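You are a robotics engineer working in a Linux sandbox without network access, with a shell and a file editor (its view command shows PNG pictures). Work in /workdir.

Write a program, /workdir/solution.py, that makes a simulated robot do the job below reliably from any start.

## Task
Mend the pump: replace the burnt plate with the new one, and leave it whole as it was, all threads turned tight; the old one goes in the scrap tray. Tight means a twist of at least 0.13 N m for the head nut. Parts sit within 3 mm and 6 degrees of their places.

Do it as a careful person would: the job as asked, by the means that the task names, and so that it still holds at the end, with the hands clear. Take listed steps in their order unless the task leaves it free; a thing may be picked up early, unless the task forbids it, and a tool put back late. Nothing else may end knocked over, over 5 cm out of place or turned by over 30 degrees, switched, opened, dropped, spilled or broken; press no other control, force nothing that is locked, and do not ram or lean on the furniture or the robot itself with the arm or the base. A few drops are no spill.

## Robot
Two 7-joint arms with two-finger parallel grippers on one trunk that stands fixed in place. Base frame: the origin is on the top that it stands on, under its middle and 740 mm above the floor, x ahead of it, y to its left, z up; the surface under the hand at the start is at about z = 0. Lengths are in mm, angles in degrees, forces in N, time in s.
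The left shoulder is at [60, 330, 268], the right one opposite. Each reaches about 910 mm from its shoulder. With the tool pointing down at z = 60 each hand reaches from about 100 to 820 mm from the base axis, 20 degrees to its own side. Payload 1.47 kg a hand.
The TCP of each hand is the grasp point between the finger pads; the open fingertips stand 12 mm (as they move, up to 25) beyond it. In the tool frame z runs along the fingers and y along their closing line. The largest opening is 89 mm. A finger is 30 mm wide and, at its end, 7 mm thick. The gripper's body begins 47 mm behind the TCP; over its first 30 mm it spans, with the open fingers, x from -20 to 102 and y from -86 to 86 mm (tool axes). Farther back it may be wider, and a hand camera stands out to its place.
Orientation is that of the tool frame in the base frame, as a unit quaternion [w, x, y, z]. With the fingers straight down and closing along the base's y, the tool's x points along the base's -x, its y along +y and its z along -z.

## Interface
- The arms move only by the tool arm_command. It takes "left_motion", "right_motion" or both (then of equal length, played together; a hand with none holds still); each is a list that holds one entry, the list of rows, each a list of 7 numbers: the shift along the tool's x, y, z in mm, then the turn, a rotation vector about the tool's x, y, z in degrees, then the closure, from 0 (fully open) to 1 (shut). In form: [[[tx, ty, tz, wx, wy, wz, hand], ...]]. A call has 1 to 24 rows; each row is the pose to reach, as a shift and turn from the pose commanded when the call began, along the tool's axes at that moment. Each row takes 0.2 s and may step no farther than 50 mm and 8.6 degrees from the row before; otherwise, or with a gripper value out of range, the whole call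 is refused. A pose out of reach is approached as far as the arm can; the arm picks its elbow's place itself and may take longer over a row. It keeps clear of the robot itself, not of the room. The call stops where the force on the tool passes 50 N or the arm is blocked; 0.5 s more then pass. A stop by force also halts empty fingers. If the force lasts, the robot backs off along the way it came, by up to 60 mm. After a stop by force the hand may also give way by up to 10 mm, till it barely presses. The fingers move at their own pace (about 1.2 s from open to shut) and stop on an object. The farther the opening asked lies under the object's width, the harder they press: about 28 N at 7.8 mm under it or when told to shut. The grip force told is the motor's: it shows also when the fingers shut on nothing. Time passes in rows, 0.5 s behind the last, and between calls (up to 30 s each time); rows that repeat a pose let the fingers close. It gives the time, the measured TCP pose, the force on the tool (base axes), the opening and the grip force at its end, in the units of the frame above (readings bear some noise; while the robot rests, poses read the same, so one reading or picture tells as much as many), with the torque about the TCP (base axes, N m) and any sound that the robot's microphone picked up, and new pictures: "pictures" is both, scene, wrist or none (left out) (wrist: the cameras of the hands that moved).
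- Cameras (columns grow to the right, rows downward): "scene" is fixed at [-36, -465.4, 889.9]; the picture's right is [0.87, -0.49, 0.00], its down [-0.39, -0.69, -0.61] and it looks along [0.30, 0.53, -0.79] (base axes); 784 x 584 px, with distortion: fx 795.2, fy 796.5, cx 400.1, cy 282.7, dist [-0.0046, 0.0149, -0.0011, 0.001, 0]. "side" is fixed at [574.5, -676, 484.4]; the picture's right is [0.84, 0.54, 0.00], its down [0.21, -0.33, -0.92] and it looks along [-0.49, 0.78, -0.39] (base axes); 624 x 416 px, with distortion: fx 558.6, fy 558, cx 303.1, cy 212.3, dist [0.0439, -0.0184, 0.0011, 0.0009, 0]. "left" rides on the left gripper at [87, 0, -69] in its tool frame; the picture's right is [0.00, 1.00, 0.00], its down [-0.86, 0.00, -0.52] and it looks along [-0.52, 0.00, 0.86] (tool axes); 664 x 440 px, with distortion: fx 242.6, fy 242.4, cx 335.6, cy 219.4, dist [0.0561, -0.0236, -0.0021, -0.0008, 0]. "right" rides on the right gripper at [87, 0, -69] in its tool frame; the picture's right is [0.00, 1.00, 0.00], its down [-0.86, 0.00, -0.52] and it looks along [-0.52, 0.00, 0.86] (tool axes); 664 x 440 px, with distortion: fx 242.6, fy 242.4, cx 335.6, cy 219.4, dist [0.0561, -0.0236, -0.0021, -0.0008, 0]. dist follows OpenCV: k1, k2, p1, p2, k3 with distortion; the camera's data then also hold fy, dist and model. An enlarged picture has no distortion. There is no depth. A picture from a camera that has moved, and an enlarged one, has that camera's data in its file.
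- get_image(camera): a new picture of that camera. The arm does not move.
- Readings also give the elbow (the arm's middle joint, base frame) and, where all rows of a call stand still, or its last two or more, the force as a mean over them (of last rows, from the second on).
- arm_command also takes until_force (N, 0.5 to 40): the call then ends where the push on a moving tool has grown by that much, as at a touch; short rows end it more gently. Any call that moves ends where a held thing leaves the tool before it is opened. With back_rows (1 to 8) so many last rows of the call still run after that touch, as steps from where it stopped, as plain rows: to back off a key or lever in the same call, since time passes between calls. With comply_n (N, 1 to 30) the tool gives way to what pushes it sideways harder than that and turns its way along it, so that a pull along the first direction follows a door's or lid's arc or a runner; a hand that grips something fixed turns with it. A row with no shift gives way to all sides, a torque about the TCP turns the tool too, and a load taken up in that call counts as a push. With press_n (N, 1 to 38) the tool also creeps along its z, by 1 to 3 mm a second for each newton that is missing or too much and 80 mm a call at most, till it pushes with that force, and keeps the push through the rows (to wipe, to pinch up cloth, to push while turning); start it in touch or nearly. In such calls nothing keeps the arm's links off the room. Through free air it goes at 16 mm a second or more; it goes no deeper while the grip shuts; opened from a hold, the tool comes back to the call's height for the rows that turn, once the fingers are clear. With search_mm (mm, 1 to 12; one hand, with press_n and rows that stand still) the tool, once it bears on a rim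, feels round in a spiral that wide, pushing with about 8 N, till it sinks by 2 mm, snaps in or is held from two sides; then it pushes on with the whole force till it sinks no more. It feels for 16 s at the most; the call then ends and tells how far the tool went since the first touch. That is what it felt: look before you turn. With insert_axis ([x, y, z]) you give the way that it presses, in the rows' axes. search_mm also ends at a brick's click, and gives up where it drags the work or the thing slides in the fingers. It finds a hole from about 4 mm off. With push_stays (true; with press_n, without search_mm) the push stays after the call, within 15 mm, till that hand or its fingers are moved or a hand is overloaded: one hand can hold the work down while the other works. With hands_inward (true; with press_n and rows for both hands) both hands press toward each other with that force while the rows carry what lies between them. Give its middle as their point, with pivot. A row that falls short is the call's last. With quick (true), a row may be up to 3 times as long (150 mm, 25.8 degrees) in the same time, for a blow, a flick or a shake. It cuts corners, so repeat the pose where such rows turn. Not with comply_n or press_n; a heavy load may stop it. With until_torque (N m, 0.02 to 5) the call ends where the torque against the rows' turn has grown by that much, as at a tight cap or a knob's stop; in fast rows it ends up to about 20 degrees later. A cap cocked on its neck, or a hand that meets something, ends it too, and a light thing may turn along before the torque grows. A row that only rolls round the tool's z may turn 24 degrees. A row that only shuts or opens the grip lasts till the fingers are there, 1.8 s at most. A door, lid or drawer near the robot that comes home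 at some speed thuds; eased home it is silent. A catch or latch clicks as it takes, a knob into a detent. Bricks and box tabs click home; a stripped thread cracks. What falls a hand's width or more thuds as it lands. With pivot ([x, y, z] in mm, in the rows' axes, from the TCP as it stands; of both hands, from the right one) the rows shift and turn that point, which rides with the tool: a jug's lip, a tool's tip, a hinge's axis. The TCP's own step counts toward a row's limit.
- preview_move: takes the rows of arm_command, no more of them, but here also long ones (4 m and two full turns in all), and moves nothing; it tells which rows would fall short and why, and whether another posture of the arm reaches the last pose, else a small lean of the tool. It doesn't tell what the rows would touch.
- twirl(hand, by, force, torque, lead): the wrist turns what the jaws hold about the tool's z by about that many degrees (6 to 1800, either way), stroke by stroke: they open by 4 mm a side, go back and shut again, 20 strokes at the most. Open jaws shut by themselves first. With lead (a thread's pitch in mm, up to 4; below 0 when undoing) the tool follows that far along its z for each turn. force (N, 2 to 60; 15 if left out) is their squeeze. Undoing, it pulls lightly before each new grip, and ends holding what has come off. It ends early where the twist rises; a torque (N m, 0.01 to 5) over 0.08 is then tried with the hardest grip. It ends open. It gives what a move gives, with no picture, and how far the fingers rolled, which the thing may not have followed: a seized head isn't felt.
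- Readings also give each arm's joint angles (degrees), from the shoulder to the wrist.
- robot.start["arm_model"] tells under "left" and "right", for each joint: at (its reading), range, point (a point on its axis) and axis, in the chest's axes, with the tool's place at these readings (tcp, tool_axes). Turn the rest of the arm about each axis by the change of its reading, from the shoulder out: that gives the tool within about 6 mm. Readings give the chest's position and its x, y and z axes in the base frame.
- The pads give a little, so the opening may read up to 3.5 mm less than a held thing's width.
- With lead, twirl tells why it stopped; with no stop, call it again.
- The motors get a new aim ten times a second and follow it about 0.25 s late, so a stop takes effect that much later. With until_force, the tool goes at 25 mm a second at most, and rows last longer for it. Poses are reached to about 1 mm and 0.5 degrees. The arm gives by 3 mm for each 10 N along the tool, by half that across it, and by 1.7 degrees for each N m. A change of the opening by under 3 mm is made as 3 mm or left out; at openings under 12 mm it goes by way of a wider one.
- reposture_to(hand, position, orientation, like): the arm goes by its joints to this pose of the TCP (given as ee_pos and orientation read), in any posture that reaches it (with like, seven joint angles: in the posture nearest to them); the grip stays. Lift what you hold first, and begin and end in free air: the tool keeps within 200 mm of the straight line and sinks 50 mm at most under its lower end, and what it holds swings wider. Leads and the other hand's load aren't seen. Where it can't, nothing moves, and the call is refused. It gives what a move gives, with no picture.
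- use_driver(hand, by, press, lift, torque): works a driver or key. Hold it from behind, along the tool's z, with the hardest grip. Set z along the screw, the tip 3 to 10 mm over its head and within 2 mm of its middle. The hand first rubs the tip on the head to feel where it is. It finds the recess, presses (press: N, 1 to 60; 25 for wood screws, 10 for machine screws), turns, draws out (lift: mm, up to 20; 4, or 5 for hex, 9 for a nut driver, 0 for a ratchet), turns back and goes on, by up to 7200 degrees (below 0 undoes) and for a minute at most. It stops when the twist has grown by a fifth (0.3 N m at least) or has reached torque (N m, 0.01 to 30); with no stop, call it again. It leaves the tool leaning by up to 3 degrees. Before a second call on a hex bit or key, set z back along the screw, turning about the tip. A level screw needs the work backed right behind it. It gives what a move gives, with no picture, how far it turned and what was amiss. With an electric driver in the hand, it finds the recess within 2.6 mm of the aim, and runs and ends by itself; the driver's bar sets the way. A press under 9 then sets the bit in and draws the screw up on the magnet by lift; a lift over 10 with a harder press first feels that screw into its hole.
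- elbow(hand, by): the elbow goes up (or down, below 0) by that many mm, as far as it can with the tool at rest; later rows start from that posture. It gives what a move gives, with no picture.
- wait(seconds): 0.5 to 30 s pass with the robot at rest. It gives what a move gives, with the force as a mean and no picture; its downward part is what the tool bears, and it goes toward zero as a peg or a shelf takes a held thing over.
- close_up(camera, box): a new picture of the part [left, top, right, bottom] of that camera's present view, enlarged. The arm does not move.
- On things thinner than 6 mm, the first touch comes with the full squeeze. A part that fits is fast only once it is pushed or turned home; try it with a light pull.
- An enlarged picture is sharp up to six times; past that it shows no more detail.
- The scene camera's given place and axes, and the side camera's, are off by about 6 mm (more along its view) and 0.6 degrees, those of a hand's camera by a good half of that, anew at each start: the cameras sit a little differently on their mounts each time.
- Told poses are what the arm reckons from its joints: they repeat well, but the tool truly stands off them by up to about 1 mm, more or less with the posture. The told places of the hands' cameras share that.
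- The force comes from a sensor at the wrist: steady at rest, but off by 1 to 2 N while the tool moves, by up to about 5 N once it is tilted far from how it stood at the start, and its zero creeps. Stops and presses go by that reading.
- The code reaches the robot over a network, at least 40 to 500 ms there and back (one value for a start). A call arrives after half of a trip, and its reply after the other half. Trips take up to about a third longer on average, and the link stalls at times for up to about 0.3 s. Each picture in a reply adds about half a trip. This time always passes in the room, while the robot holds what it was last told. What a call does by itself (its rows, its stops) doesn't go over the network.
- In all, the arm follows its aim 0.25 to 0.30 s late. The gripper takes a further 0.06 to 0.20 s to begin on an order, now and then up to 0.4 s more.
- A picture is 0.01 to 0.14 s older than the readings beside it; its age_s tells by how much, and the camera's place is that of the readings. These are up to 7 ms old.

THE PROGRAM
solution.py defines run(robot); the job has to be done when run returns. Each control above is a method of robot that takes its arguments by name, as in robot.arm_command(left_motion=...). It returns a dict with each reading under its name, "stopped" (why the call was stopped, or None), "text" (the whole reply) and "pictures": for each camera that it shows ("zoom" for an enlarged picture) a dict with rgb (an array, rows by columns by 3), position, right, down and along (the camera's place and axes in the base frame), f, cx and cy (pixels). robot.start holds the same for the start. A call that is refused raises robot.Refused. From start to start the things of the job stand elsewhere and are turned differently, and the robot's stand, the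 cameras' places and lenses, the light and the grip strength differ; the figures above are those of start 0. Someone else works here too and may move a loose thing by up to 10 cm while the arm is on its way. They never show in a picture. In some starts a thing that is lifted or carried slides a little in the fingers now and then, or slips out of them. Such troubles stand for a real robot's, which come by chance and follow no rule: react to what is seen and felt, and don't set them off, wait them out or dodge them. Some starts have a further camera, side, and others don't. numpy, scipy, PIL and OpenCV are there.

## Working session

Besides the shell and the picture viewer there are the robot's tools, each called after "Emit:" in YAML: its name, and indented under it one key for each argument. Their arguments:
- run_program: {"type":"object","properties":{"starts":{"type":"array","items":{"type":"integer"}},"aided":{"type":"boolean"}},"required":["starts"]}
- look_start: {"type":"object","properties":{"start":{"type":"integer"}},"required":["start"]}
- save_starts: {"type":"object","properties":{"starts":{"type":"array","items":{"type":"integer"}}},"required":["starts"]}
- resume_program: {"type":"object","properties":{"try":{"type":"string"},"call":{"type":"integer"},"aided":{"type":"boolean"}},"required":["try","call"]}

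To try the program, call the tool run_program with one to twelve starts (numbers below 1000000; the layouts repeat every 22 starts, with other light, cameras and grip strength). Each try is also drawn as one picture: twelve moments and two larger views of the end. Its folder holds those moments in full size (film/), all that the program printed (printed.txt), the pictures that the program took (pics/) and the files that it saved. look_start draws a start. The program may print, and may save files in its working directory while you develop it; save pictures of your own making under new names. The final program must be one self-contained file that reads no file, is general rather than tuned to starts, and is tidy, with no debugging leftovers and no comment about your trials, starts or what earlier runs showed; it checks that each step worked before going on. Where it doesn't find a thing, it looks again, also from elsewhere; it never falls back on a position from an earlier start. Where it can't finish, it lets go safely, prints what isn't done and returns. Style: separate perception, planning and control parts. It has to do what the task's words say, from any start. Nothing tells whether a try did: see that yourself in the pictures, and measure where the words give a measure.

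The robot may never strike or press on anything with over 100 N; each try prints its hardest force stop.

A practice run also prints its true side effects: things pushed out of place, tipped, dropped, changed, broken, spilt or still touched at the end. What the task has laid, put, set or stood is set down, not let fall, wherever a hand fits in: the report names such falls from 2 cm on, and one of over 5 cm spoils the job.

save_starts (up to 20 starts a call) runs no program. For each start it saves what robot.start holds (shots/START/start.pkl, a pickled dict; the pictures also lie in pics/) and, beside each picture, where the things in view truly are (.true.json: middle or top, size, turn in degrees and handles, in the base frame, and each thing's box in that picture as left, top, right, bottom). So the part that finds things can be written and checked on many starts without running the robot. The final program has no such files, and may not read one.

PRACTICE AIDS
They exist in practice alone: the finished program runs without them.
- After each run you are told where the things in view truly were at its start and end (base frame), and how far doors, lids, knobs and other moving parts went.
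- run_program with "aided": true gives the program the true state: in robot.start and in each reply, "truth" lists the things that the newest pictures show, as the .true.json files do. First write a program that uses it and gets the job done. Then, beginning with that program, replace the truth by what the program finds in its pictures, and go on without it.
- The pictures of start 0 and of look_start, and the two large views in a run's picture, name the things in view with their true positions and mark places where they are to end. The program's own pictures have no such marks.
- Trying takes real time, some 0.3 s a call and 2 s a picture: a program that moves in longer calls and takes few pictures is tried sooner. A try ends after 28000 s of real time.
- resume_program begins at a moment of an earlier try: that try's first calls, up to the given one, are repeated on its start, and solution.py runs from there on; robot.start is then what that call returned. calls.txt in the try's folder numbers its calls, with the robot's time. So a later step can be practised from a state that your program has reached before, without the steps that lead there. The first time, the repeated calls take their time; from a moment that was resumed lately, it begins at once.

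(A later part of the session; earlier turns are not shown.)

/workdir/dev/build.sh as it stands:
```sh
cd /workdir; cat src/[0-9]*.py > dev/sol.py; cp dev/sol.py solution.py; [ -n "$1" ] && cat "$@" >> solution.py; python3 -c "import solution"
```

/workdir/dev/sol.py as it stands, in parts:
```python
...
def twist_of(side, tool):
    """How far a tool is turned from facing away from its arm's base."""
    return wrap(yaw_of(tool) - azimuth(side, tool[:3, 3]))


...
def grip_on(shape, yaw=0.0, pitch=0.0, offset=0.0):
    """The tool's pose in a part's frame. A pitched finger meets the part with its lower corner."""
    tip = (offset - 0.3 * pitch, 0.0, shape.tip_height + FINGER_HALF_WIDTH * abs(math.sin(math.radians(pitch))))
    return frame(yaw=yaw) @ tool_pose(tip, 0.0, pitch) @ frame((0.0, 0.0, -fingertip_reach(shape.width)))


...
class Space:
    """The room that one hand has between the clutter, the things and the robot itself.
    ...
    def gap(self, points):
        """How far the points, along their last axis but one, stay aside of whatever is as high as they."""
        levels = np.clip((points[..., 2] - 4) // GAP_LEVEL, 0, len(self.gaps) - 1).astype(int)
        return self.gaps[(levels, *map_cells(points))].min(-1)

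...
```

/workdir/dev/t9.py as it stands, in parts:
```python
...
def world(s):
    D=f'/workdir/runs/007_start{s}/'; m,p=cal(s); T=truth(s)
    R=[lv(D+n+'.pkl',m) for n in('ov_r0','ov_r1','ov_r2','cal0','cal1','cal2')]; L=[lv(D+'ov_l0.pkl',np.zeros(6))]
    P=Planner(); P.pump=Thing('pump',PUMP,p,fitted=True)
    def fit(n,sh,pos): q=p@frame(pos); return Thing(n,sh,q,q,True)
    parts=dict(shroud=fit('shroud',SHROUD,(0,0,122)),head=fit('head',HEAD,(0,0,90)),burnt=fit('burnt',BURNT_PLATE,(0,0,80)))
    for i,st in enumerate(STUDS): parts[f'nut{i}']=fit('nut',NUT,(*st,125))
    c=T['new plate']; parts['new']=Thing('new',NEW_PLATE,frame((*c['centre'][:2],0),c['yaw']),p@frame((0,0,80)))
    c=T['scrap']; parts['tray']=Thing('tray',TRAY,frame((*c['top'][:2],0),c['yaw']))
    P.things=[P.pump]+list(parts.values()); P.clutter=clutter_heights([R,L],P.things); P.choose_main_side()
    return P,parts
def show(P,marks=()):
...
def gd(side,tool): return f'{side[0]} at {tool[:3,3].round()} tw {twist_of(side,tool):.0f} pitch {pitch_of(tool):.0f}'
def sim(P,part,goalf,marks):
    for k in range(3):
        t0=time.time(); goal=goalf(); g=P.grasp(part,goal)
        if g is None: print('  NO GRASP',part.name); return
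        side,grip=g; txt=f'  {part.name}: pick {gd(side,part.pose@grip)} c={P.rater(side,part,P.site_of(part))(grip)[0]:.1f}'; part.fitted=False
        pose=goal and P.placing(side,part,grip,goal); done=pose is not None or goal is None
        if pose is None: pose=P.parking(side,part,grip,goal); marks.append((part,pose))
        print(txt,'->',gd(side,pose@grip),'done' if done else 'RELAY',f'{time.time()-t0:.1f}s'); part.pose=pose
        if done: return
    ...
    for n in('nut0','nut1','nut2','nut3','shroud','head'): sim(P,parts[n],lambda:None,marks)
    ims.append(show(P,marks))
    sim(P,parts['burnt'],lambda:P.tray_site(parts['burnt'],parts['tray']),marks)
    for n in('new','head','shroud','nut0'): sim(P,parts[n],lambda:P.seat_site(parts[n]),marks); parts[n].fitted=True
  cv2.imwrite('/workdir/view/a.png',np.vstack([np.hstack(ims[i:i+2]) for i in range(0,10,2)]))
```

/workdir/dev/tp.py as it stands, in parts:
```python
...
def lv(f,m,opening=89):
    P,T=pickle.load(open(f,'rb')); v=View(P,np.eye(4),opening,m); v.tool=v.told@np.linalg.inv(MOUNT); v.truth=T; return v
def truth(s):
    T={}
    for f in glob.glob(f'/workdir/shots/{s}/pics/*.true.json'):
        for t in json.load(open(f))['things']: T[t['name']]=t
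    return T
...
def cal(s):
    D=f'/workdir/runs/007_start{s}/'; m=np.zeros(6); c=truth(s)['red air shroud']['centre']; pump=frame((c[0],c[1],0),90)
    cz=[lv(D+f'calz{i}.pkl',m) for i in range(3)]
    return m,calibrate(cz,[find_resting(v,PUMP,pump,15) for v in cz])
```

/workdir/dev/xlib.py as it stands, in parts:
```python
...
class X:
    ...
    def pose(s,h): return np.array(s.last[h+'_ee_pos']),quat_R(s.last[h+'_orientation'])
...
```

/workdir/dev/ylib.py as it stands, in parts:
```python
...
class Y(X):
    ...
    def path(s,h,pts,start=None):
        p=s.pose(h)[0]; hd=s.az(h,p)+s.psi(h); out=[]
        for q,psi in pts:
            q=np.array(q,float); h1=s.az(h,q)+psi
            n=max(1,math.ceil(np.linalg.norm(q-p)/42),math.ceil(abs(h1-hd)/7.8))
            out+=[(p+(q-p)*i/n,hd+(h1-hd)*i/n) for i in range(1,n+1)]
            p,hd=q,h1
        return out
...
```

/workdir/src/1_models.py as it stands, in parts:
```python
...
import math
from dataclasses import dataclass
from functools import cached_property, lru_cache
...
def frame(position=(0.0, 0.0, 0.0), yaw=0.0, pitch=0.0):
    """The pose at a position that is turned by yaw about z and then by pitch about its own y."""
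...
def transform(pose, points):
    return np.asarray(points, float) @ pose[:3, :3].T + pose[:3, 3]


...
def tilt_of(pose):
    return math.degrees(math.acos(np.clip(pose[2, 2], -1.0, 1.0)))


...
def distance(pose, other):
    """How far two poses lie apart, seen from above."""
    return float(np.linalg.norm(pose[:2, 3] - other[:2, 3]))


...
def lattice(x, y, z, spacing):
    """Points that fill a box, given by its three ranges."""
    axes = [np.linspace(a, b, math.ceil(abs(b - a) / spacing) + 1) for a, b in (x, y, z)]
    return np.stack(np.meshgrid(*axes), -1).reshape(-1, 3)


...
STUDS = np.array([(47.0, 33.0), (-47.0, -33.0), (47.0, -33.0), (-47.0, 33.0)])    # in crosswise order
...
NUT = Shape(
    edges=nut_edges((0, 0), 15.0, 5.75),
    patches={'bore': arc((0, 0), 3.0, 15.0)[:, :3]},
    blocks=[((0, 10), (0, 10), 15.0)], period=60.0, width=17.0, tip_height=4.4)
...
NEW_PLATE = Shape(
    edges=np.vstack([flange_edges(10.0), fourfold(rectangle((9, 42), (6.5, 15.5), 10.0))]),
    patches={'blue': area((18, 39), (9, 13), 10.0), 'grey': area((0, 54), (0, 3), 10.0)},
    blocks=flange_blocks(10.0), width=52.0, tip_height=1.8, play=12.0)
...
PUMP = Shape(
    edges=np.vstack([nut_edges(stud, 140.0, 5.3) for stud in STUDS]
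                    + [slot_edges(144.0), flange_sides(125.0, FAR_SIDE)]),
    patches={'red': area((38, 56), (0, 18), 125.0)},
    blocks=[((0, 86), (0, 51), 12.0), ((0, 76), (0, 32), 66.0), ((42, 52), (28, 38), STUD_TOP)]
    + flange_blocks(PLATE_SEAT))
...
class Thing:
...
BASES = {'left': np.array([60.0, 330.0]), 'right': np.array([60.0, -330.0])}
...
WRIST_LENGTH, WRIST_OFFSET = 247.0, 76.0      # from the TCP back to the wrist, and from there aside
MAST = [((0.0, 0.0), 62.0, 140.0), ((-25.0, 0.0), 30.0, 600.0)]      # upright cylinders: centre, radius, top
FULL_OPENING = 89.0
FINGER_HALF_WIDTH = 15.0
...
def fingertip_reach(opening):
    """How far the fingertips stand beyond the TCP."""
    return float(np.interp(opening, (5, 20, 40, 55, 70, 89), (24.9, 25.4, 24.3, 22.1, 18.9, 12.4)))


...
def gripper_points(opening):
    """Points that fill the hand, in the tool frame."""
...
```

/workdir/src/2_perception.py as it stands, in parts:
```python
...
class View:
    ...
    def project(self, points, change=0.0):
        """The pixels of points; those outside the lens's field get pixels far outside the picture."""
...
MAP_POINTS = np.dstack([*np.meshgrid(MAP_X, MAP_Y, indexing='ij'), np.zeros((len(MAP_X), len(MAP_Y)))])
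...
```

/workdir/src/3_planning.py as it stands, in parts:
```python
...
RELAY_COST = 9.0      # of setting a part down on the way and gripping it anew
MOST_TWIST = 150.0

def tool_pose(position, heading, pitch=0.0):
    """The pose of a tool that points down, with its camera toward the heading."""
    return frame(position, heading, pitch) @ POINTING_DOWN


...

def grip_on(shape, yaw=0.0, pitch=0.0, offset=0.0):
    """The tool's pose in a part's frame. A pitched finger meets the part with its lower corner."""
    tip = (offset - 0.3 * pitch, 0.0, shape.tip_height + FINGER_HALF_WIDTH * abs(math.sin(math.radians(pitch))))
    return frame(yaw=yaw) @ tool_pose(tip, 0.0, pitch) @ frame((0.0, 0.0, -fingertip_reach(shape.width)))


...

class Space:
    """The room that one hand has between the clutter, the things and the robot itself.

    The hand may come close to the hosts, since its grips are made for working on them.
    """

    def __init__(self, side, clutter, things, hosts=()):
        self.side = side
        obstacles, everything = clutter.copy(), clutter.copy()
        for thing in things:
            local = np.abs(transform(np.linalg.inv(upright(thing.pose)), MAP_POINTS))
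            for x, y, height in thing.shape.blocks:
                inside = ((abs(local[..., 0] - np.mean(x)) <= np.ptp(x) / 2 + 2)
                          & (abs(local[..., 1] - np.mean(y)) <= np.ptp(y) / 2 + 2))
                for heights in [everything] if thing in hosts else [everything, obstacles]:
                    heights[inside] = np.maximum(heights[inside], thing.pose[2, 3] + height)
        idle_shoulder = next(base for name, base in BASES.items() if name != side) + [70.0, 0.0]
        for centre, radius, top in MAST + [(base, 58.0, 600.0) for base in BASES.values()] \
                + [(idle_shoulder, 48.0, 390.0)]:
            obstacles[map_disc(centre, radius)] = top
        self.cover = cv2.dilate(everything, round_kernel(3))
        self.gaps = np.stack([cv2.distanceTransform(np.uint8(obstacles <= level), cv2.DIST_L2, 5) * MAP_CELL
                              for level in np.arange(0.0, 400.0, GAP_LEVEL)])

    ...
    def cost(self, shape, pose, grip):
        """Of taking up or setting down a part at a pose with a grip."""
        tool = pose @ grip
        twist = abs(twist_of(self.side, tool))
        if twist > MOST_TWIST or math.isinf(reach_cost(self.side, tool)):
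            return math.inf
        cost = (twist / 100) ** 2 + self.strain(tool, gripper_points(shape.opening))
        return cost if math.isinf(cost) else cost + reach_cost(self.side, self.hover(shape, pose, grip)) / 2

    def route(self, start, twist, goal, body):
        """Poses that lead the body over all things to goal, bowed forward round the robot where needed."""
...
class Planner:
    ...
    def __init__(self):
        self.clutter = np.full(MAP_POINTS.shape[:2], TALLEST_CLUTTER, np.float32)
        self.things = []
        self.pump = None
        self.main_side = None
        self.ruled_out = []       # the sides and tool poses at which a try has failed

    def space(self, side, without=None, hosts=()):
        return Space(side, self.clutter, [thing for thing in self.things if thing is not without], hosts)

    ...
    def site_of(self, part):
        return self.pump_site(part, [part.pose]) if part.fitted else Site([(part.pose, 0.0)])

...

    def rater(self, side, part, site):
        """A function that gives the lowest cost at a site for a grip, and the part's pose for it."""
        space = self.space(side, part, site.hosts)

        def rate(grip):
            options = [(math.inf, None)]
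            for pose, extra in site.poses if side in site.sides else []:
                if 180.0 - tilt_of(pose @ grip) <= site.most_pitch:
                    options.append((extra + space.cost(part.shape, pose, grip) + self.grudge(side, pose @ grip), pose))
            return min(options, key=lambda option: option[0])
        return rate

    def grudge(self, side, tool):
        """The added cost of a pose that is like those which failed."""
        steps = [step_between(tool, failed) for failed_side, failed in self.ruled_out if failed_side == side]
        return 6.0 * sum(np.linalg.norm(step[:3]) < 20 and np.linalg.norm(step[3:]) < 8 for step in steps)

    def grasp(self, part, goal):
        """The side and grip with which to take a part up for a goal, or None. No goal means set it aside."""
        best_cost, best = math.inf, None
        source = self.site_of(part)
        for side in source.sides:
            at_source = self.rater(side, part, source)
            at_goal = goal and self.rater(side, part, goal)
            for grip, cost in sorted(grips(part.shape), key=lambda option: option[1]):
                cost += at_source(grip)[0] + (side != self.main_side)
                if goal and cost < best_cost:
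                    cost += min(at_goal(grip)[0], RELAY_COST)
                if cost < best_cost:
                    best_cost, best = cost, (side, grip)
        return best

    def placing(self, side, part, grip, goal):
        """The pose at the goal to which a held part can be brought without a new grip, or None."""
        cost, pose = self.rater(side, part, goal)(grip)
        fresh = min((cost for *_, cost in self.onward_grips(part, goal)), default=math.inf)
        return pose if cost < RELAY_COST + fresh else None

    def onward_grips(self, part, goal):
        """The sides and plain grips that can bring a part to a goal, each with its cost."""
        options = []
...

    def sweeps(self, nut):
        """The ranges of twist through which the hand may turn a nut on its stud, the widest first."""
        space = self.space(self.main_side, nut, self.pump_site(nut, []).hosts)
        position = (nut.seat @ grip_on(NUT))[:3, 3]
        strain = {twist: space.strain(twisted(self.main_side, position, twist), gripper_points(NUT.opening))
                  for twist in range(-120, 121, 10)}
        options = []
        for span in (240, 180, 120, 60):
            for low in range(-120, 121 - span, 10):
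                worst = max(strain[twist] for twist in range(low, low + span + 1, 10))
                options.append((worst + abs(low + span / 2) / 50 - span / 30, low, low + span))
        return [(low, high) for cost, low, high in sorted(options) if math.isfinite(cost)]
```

View /workdir/view/a.png

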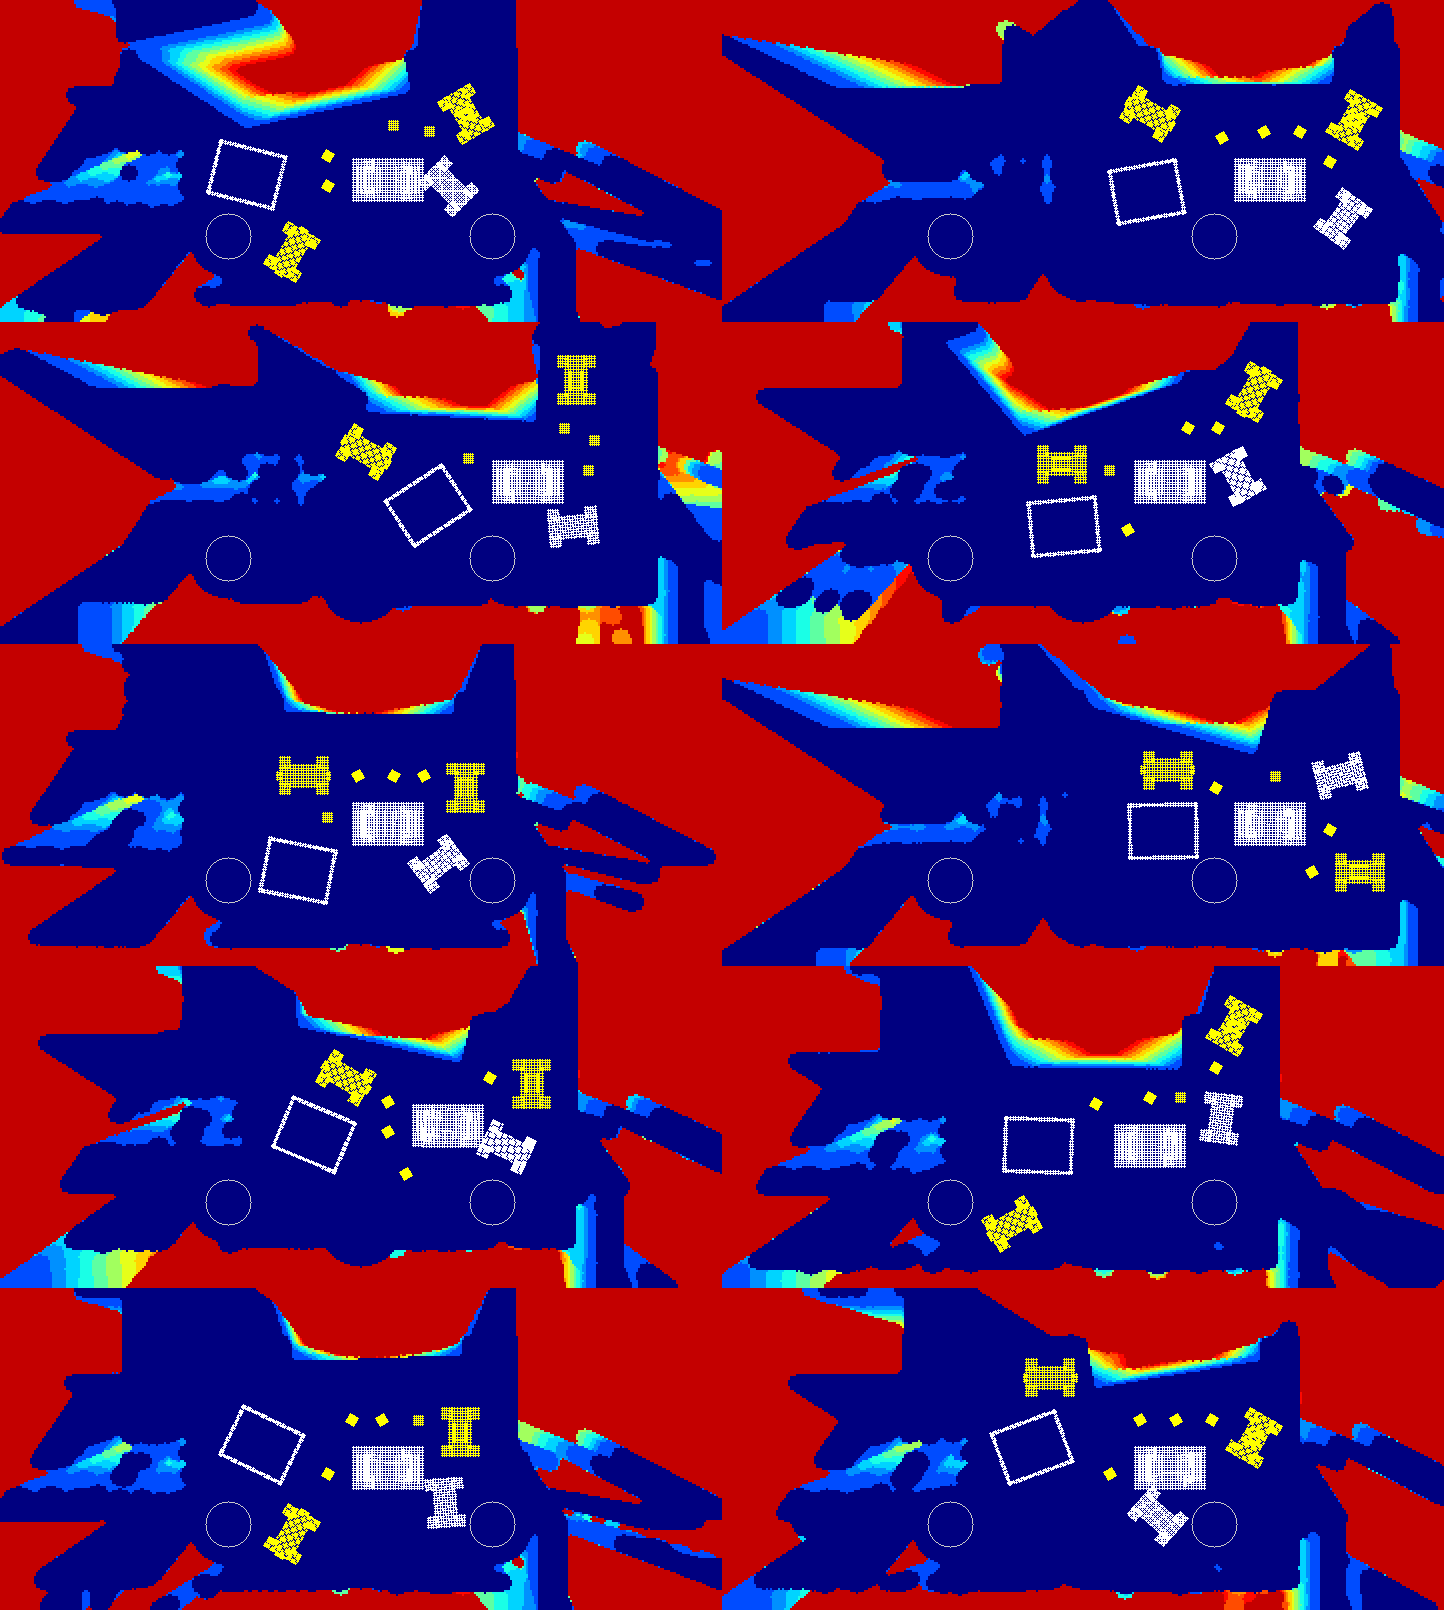

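```bash
cd /workdir/dev && cat > t10.py <<'E'
from tp import *
from t9 import gd
def span(side,tool):
    w=tool[:3,3]-247*tool[:3,2]; return math.hypot(math.dist(w[:2],BASES[side])-76,w[2]-268)
for s in (0,3,6,9,10,18,21):
    T=truth(s); c=T['red air shroud']['centre']; pump=Thing('p',PUMP,frame((c[0],c[1],0),90)); c=T['new plate']; pose=frame((*c['centre'][:2],0),c['yaw'])
    print('==',s)
    for side in BASES:
        sp=Space(side,np.zeros(MAP_POINTS.shape[:2],np.float32),[pump])
        for kind in('waist','lug'):
            R=[]
            for yaw,pitch in product((0,180),(0,6,-6,12,-12,20,-20,30,-30)):
                if kind=='waist': G=[(grip_on(NEW_PLATE,yaw,pitch,o),72,o) for o in(0,6,-6,12,-12)]
                else: G=[(frame((a*47,b*42,0))@grip_on(NEW_PLATE,yaw+90,pitch)@frame((0,0,-2.5)),41,(a,b)) for a in(1,-1) for b in(1,-1)]
                for g,op,o in G:
                    t=pose@g; d=span(side,t); gap=sp.gap(transform(t,gripper_points(op)))
                    if 115<d<625 and abs(twist_of(side,t))<150: R.append((min(gap,30)-abs(pitch)/3-max(0,150-d)/3,f'[gap {gap:.0f} d {d:.0f} tw {twist_of(side,t):.0f} p {pitch} o {o}]'))
            R.sort(reverse=True); print('  ',side,kind,*[r[1] for r in R[:3]])
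E
python3 t10.py; cd ..; python3 - <<'E'
import sys; sys.path.insert(0,'/workdir/dev')
from tp import *
ims=[]
for s in (0,10,18,21):
    T=truth(s); c=T['new plate']['centre']
    for n in ('ov_r0','ov_r1'):
        v=lv(f'/workdir/runs/007_start{s}/{n}.pkl',np.zeros(6)); u=v.project(np.array([c],float))[0].astype(int)
        ims.append(cv2.resize(v.rgb[max(0,u[1]-80):u[1]+80,u[0]-100:u[0]+100].astype(np.uint8),(480,384),interpolation=cv2.INTER_CUBIC))
cv2.imwrite('view/a.png',np.vstack([np.hstack(ims[0::2]),np.hstack(ims[1::2])])[...,::-1])
E
```

```text
== 0
   left waist [gap 14 d 489 tw 122 p 0 o 0] [gap 14 d 486 tw 122 p 0 o 6] [gap 10 d 482 tw 121 p 0 o 12]
   left lug [gap 31 d 503 tw 26 p 0 o (-1, 1)] [gap 31 d 527 tw 26 p 6 o (-1, 1)] [gap 31 d 479 tw 26 p -6 o (-1, 1)]
   right waist [gap 5 d 153 tw 3 p 12 o 12] [gap 5 d 147 tw 4 p 12 o 6] [gap 5 d 175 tw 4 p 20 o 0]
   right lug [gap 31 d 150 tw -76 p 6 o (-1, 1)] [gap 31 d 142 tw -76 p 0 o (-1, 1)] [gap 31 d 161 tw -76 p 12 o (-1, 1)]
== 3
   left waist
   left lug [gap 41 d 619 tw 9 p -20 o (-1, 1)] [gap 22 d 580 tw 9 p -30 o (-1, 1)] [gap 0 d 622 tw 10 p 0 o (-1, -1)]
   right waist [gap 20 d 151 tw 46 p 6 o -6] [gap 20 d 151 tw -134 p -6 o 6] [gap 25 d 128 tw 48 p 0 o -12]
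   right lug [gap 80 d 200 tw -45 p 0 o (-1, 1)] [gap 30 d 200 tw 135 p 0 o (-1, 1)] [gap 80 d 219 tw -45 p 6 o (-1, 1)]
== 6
   left waist [gap 7 d 462 tw -148 p 0 o -12] [gap 7 d 457 tw -148 p 0 o -6] [gap 7 d 452 tw -147 p 0 o 0]
   left lug [gap 30 d 438 tw -51 p 0 o (1, 1)] [gap 35 d 422 tw -51 p -6 o (1, 1)] [gap 40 d 406 tw -51 p -12 o (1, 1)]
   right waist [gap 5 d 173 tw -130 p -30 o -12] [gap 5 d 168 tw 51 p 30 o 6] [gap 5 d 168 tw -129 p -30 o -6]
   right lug [gap 38 d 129 tw 120 p -20 o (1, 1)] [gap 22 d 162 tw 120 p -30 o (1, 1)] [gap 7 d 126 tw -40 p 0 o (1, -1)]
== 9
   left waist [gap 0 d 482 tw 6 p 0 o 12] [gap 0 d 476 tw 6 p 0 o 6] [gap 0 d 470 tw 6 p 0 o 0]
   left lug [gap 55 d 515 tw 91 p 0 o (1, 1)] [gap 51 d 421 tw 92 p 0 o (-1, 1)] [gap 66 d 515 tw 91 p 6 o (1, 1)]
   right waist [gap 0 d 266 tw 95 p 0 o -12] [gap 0 d 266 tw 94 p 0 o -6] [gap 0 d 266 tw -86 p 0 o 6]
   right lug [gap 55 d 312 tw 9 p 0 o (1, 1)] [gap 51 d 308 tw -5 p 0 o (-1, 1)] [gap 66 d 338 tw 9 p 6 o (1, 1)]
== 10
   left waist [gap 0 d 625 tw 142 p 0 o 12] [gap 0 d 625 tw -38 p 0 o -12] [gap 0 d 623 tw 143 p 6 o -12]
   left lug [gap 0 d 625 tw 48 p 0 o (1, -1)] [gap 0 d 625 tw -132 p 0 o (1, -1)] [gap 0 d 572 tw 53 p 0 o (1, 1)]
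   right waist [gap 0 d 142 tw 74 p 30 o 12] [gap 0 d 142 tw -106 p -30 o -12] [gap 0 d 137 tw 76 p 30 o 6]
   right lug [gap 85 d 159 tw 6 p 12 o (-1, -1)] [gap 85 d 193 tw 6 p 20 o (-1, -1)] [gap 76 d 133 tw 6 p 6 o (-1, -1)]
== 18
   left waist [gap 0 d 470 tw 88 p 0 o 6] [gap 0 d 470 tw 88 p 0 o 0] [gap 0 d 470 tw 87 p 0 o 12]
   left lug [gap 20 d 342 tw 4 p -20 o (1, -1)] [gap 14 d 303 tw 4 p -30 o (1, -1)] [gap 5 d 376 tw 4 p -12 o (1, -1)]
   right waist [gap 0 d 155 tw 124 p -30 o -12] [gap 0 d 155 tw -56 p 30 o 12] [gap 0 d 150 tw 122 p -30 o -6]
   right lug [gap 28 d 116 tw -124 p -20 o (-1, 1)] [gap 15 d 151 tw -125 p -30 o (-1, 1)] [gap 0 d 158 tw 35 p 12 o (-1, -1)]
== 21
   left waist [gap 21 d 448 tw 136 p 0 o -6] [gap 20 d 452 tw 137 p 0 o -12] [gap 20 d 443 tw 136 p 0 o 0]
   left lug [gap 36 d 436 tw -127 p 6 o (-1, 1)] [gap 27 d 452 tw -127 p 0 o (-1, 1)] [gap 43 d 421 tw -127 p 12 o (-1, 1)]
   right waist [gap 15 d 132 tw -37 p 20 o -12] [gap 10 d 143 tw 146 p -20 o 0] [gap 10 d 171 tw 143 p -30 o 12]
   right lug [gap 55 d 145 tw 29 p 20 o (-1, 1)] [gap 44 d 184 tw 29 p 30 o (-1, 1)] [gap 0 d 146 tw 53 p 6 o (1, 1)]
```

View /workdir/view/a.png

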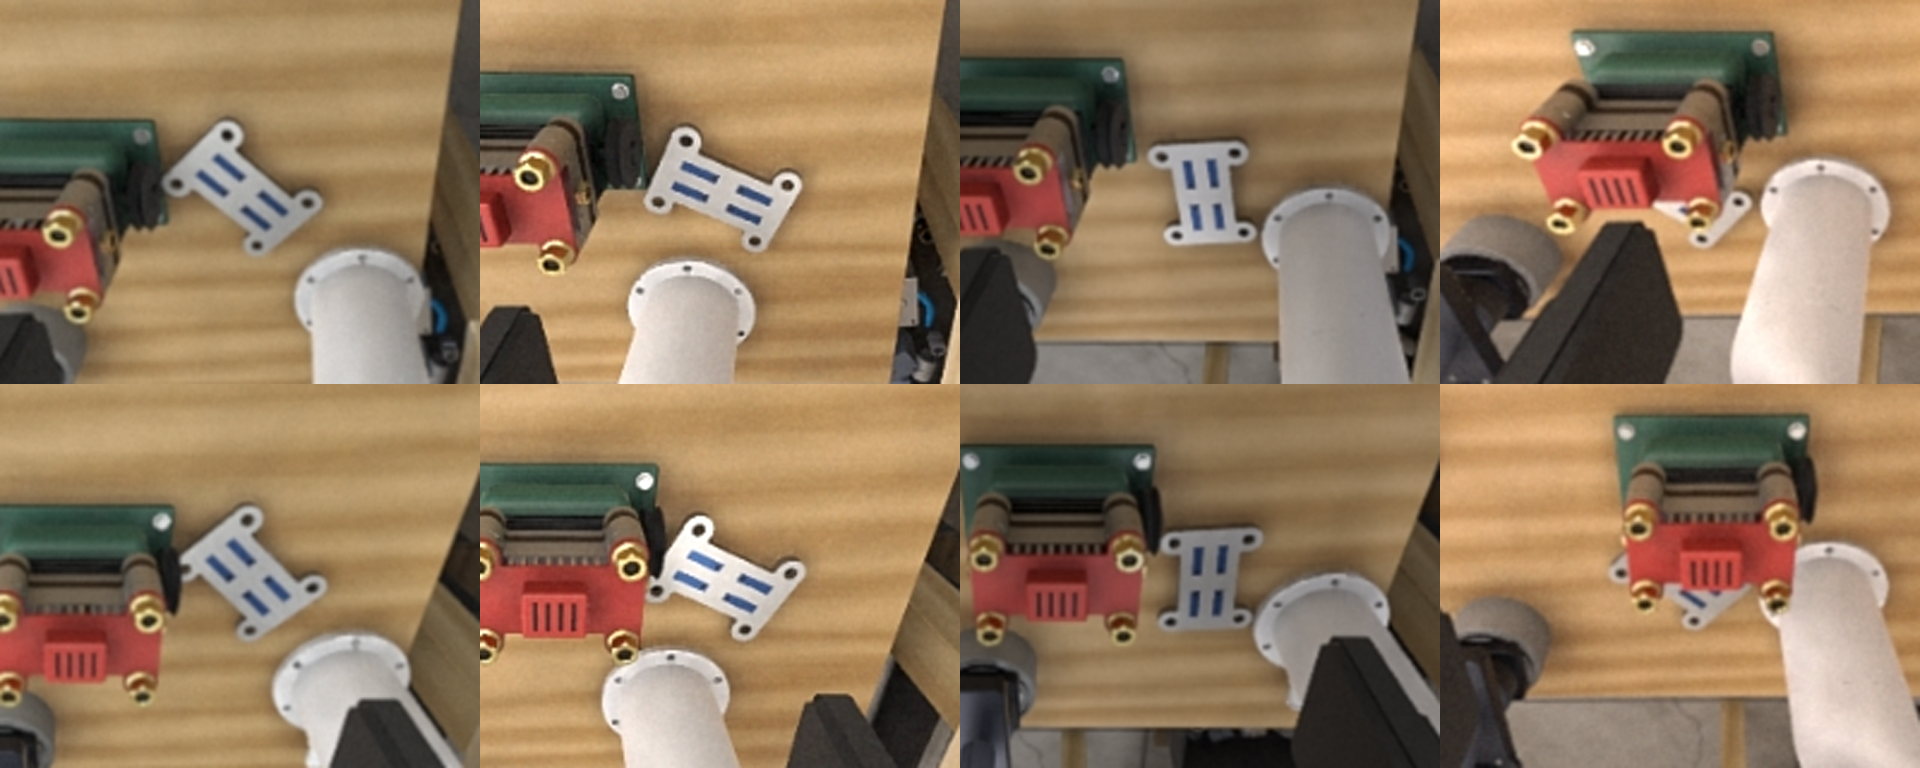

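```bash
cd /workdir && python3 - <<'E'
p='src/1_models.py'; s=open(p).read()
s=s.replace("from dataclasses import dataclass","from dataclasses import dataclass, replace")
s=s.replace("MAST = [((0.0, 0.0), 62.0, 140.0), ((-25.0, 0.0), 30.0, 600.0)]      # upright cylinders: centre, radius, top\n",
"MAST = [((0.0, 0.0), 62.0, 140.0), ((-25.0, 0.0), 30.0, 600.0)]      # upright cylinders: centre, radius, top\n")
open(p,'w').write(s)
p='src/3_planning.py'; s=open(p).read()
a=s.index("def grip_on("); b=s.index("class Space:")
s=s[:a]+'''def grip_at(shape, spot, heading, pitch):
    """The tool's pose in a part's frame, with the middle of the fingertips over a spot."""
    height = shape.tip_height + FINGER_HALF_WIDTH * abs(math.sin(math.radians(pitch)))
    return tool_pose((*spot, height), heading, pitch) @ frame((0.0, 0.0, -fingertip_reach(shape.width)))


def grip_on(shape, yaw=0.0, pitch=0.0, offset=0.0):
    """A grip across a part's middle. A pitched finger meets it with its lower corner."""
    return frame(yaw=yaw) @ grip_at(shape, (offset - 0.3 * pitch, 0.0), 0.0, pitch)


def grips(shape):
    """The ways to grip a part for lifting, each with its cost, the cheapest first."""
    pitches = (0, 6, -6, 12, -12, 20, -20, 30, -30)
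    offsets = sorted({share * shape.play for share in (-1.0, -0.5, 0.0, 0.5, 1.0)})
    options = [(grip_on(shape, yaw, pitch, offset), abs(pitch) / 4 + abs(offset) / 5)
               for yaw, pitch, offset in product(np.arange(0.0, 360.0, shape.period), pitches, offsets)]
    return sorted(options, key=lambda option: option[1])


def by_the_lug(shape):
    return replace(shape, width=25.0, tip_height=1.8)


def lug_grips(shape):
    """The ways to grip a part by a corner lug, which serves to drag it only; each with its cost."""
    options = []
    for stud, facing, lean in product(STUDS, (1, -1), (0, 6, 12, -6, -12, -20, -30)):
        outward, angle = np.sign(stud[1]), math.radians(lean)
        beside_body = 28.0 + FINGER_HALF_WIDTH * math.cos(angle) + 9.0 * max(0.0, -math.tan(angle))
        grip = grip_at(by_the_lug(shape), (stud[0], outward * beside_body), 90.0 * outward * facing, lean * facing)
        options.append((grip, abs(lean) / 10))
    return options


def cheapest(options):
    """Of (cost, choice) pairs the one that costs least; (inf, None) if none is possible."""
    return min([(math.inf, None), *options], key=lambda option: option[0])


'''+s[b:]
a=s.index("    def rater(self")
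s=s[:a]+'''    def rater(self, side, part, site):
        """A function that gives, for a grip, the lowest cost at a site and the part's pose for it."""
        space = self.space(side, part, site.hosts)
        return lambda grip: cheapest(
            (extra + space.cost(part.shape, pose, grip), pose) for pose, extra in site.poses
            if side in site.sides and 180.0 - tilt_of(pose @ grip) <= site.most_pitch)

    def grasp(self, part, goal):
        """The cost of taking a part up for a goal, and the side and grip. No goal means to set it aside."""
        best = cheapest([])
        source = self.site_of(part)
        for side in source.sides:
            at_source, at_goal = self.rater(side, part, source), goal and self.rater(side, part, goal)
            for grip, cost in grips(part.shape):
                cost += at_source(grip)[0] + OTHER_HAND_COST * (side != self.main_side)
                if goal and cost < best[0]:
                    cost += min(at_goal(grip)[0], RELAY_COST)
                best = cheapest([best, (cost, (side, grip))])
        return best

    def onward_grips(self, part, goal):
        """The best plain grips that bring a part to a goal, as cost, side and grip."""
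        options = []
        for side in goal.sides:
            rate = self.rater(side, part, goal)
            options += [(cost + rate(grip)[0] + OTHER_HAND_COST * (side != self.main_side), side, grip)
                        for grip, cost in grips(part.shape) if cost <= 3.0]
        return sorted((option for option in options if math.isfinite(option[0])), key=lambda option: option[0])[:12]

    def placing(self, side, part, grip, goal):
        """The pose at the goal to which a held part is best brought without a new grip, or None."""
        cost, pose = self.rater(side, part, goal)(grip)
        fresh = min((option[0] for option in self.onward_grips(part, goal)), default=math.inf)
        return pose if cost < RELAY_COST + fresh else None

    def onward_rater(self, part, goal):
        """A function that gives the cost of taking a part on to a goal from a pose on the top."""
        spaces = {side: self.space(side, part) for side in BASES}
        onward = self.onward_grips(part, goal) if goal else []
        return lambda pose: min((cost + spaces[side].cost(part.shape, pose, grip) for cost, side, grip in onward),
                                default=0.0)

    def parking(self, side, part, grip, goal):
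        """A free spot for a held part: near the pump, clear of the robot and of parts yet to be fetched."""
        space, onward = self.space(side, part), self.onward_rater(part, goal)
        spots = lattice((-300, 300), (-420, 420), (0, 0), 15.0) + self.pump.pose[:3, 3]
        costs = np.linalg.norm(spots - self.pump.pose[:3, 3], axis=1) / 70 + np.maximum(160 - spots[:, 0], 0) / 30
        for thing in self.things:
            if thing.shape is NEW_PLATE and thing is not part and not thing.fitted:
                room = np.linalg.norm(spots - thing.pose[:3, 3], axis=1) - part.shape.radius
                costs += np.maximum(170 - room, 0) / 25
        options = []
        for yaw in range(0, 360, 30):
            gaps = space.gap(spots[:, None] + transform(frame(yaw=yaw), part.shape.underside))
            totals = costs + (np.maximum(35 - gaps, 0) / 8) ** 2
            options += [(cost, spot, yaw) for cost, spot in zip(totals[gaps > 15], spots[gaps > 15])]
        best = cheapest([])
        for cost, spot, yaw in sorted(options, key=lambda option: option[0]):
            if cost >= best[0]:
                break
            pose = frame(spot, yaw)
            cost += space.cost(part.shape, pose, grip)
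            if cost < best[0]:
                best = cheapest([best, (cost + onward(pose), pose)])
        return best[1]

    def drag(self, part, goal):
        """The cost of dragging a part out of a tight place by a lug, and the grip and the end pose."""
        if part.fitted or part.shape is NUT:
            return cheapest([])
        space, onward = self.space(self.main_side, part), self.onward_rater(part, goal)
        shape = by_the_lug(part.shape)
        holds = sorted(((cost + space.cost(shape, part.pose, grip), grip) for grip, cost in lug_grips(shape)),
                       key=lambda option: option[0])[:6]
        body = gripper_points(shape.opening)
        best = cheapest([])
        for length, direction in product((50, 80, 110, 140, 180), np.radians(range(0, 360, 15))):
            shift = length * np.array([math.cos(direction), math.sin(direction), 0.0])
            path = [frame(share * shift) @ part.pose for share in np.linspace(0.0, 1.0, length // 10 + 1)]
            crowding = [np.maximum(12 - space.gap(transform(pose, shape.underside)[:, None]), 0).sum() for pose in path]
            cost = DRAG_COST + length / 80 + (max(crowding) - crowding[0] + crowding[-1]) / 10
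            if cost < best[0]:
                cost += onward(path[-1])
            for hold_cost, grip in holds:
                if cost + hold_cost < best[0] and abs(twist_of(self.main_side, path[-1] @ grip)) < MOST_TWIST:
                    strain = max(space.strain(pose @ grip, body) for pose in path[1:])
                    best = cheapest([best, (cost + hold_cost + strain / 2, (grip, path[-1]))])
        return best

'''+s[s.index("    def sweeps(self"):]
s=s.replace("MOST_TWIST = 150.0","DRAG_COST = 4.0\nOTHER_HAND_COST = 3.0\nMOST_TWIST = 150.0")
s=s.replace('''    def __init__(self, side, clutter, things, hosts=()):
        self.side = side
''','''    def __init__(self, side, clutter, things, hosts=(), failures=()):
        self.side, self.failures = side, failures
''')
s=s.replace('''        cost = (twist / 100) ** 2 + self.strain(tool, gripper_points(shape.opening))
''','''        cost = (twist / 100) ** 2 + self.strain(tool, gripper_points(shape.opening))
        cost += 6.0 * sum(distance(tool, failed) < 20 and np.abs(tool - failed)[:3, :3].max() < 0.15
                          for failed in self.failures)
''')
s=s.replace("        self.ruled_out = []       # the sides and tool poses at which a try has failed\n","        self.failures = {side: [] for side in BASES}      # the tool poses at which a try went wrong\n")
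s=s.replace("        return Space(side, self.clutter, [thing for thing in self.things if thing is not without], hosts)","        things = [thing for thing in self.things if thing is not without]\n        return Space(side, self.clutter, things, hosts, self.failures[side])")
open(p,'w').write(s)
E
sh dev/build.sh; cd dev; python3 - <<'E'
s=open('t9.py').read()
s=s.replace("g=P.grasp(part,goal)\n","c,g=P.grasp(part,goal)\n        dc,d=P.drag(part,goal) if c>DRAG_COST else (math.inf,None)\n        if dc<c: print(f'  {part.name}: DRAG {c:.1f}>{dc:.1f}',gd('right',part.pose@d[0]),'by',(d[1]-part.pose)[:2,3],f'{time.time()-t0:.1f}s'); part.pose=d[1]; marks.append((part,d[1])); continue\n")
s=s.replace("    ims.append(show(P,marks))\n","").replace("parts[n].fitted=True\n","parts[n].fitted=True\n    parts['new'].pose=new0; ims.append(show(P,marks))\n")
open('t9.py','w').write(s)
E
python3 t9.py | cut -c1-150 > ../view/o.txt; grep  "new\|burnt" ../view/o.txt
```

```text
  burnt: pick r at [200. -70. 104.] tw 28 pitch -0 c=0.1 -> r at [ 290. -310.   24.] tw 85 pitch -0 RELAY 0.7s
  burnt: pick r at [ 290. -310.   24.] tw 85 pitch -0 c=0.7 -> r at [ 290. -310.   24.] tw 85 pitch -0 RELAY 1.1s
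  burnt: pick r at [ 290. -310.   24.] tw 85 pitch -0 c=0.7 -> r at [ 290. -310.   24.] tw 85 pitch -0 RELAY 1.1s
  new: pick l at [ 184. -221.   24.] tw 122 pitch -0 c=4.1 -> l at [  50. -160.   24.] tw -29 pitch -0 RELAY 0.8s
  new: pick r at [  51. -159.   27.] tw -33 pitch 12 c=1.1 -> r at [200. -69. 107.] tw 28 pitch 12 done 0.4s
  burnt: pick r at [ 200. -471.  106.] tw -45 pitch 6 c=0.2 -> r at [ 170. -161.   30.] tw 43 pitch 6 done 0.3s
  new: pick r at [ 104. -653.   24.] tw 46 pitch -0 c=0.2 -> r at [ 200. -470.  104.] tw -45 pitch -0 done 0.2s
  burnt: pick r at [ 250. -420.  104.] tw -65 pitch -0 c=0.4 -> r at [ 191. -170.   28.] tw 72 pitch -0 done 0.4s
  new: pick r at [ 138. -534.   26.] tw -16 pitch 6 c=0.7 -> r at [ 250. -421.  106.] tw -65 pitch 6 done 0.2s
  burnt: pick r at [ 250. -220.  104.] tw 60 pitch -0 c=0.4 -> r at [137.  57.  28.] tw -74 pitch -0 done 0.3s
  new: pick r at [ 264. -390.   24.] tw 45 pitch -0 c=2.5 -> r at [ 250. -220.  104.] tw 60 pitch -0 done 0.2s
  burnt: pick r at [200. -69. 104.] tw 28 pitch -0 c=0.1 -> r at [ 91. 141.  28.] tw -7 pitch -0 done 0.3s
  new: pick l at [ 101. -196.   24.] tw -147 pitch -0 c=7.5 -> l at [275. 261.  24.] tw 18 pitch -0 RELAY 1.1s
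  new: pick r at [275. 261.  24.] tw -70 pitch -0 c=0.6 -> r at [200. -69. 104.] tw 28 pitch -0 done 0.2s
  burnt: pick r at [ 200. -471.  107.] tw -45 pitch 12 c=0.2 -> r at [ 182. -202.   31.] tw 45 pitch 12 done 0.3s
  new: pick r at [ 321. -645.   24.] tw -26 pitch -0 c=0.1 -> r at [ 200. -470.  104.] tw -45 pitch -0 done 0.2s
  burnt: pick r at [ 250. -220.  104.] tw 59 pitch -0 c=0.4 -> r at [228. 115.  28.] tw -2 pitch -0 done 0.4s
  new: DRAG inf>9.6 r at [ 219. -430.   29.] tw 6 pitch 12 by [ 77.27 -20.71] 0.4s
  new: pick r at [ 274. -388.   24.] tw 79 pitch -0 c=1.3 -> r at [ 250. -220.  104.] tw 59 pitch -0 done 0.2s
  burnt: pick r at [ 200. -170.  104.] tw 41 pitch -0 c=0.2 -> r at [201. 109.  28.] tw 16 pitch -0 done 0.3s
  new: pick r at [ 270. -348.   26.] tw -2 pitch 6 c=0.0 -> r at [ 200. -170.  106.] tw 41 pitch 6 done 0.2s
  burnt: pick r at [200. -70. 104.] tw 28 pitch -0 c=0.1 -> r at [258. 245.  28.] tw -7 pitch -0 done 0.3s
  new: DRAG inf>51.2 r at [ 162. -243.   31.] tw -126 pitch -30 by [121.24 -70.  ] 0.3s
  new: pick r at [ 235. -283.   27.] tw -11 pitch 12 c=0.0 -> r at [200. -69. 107.] tw 28 pitch 12 done 0.2s
  burnt: pick r at [ 200. -220.  104.] tw 52 pitch -0 c=2.1 -> r at [251. 125.  28.] tw 43 pitch -0 done 0.4s
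  new: pick l at [  79. -189.   24.] tw 136 pitch -0 c=2.8 -> l at [155. -40.  24.] tw 46 pitch -0 RELAY 0.9s
  new: pick r at [155. -40.  24.] tw -102 pitch -0 c=1.0 -> r at [ 200. -220.  104.] tw 52 pitch -0 done 0.2s
```

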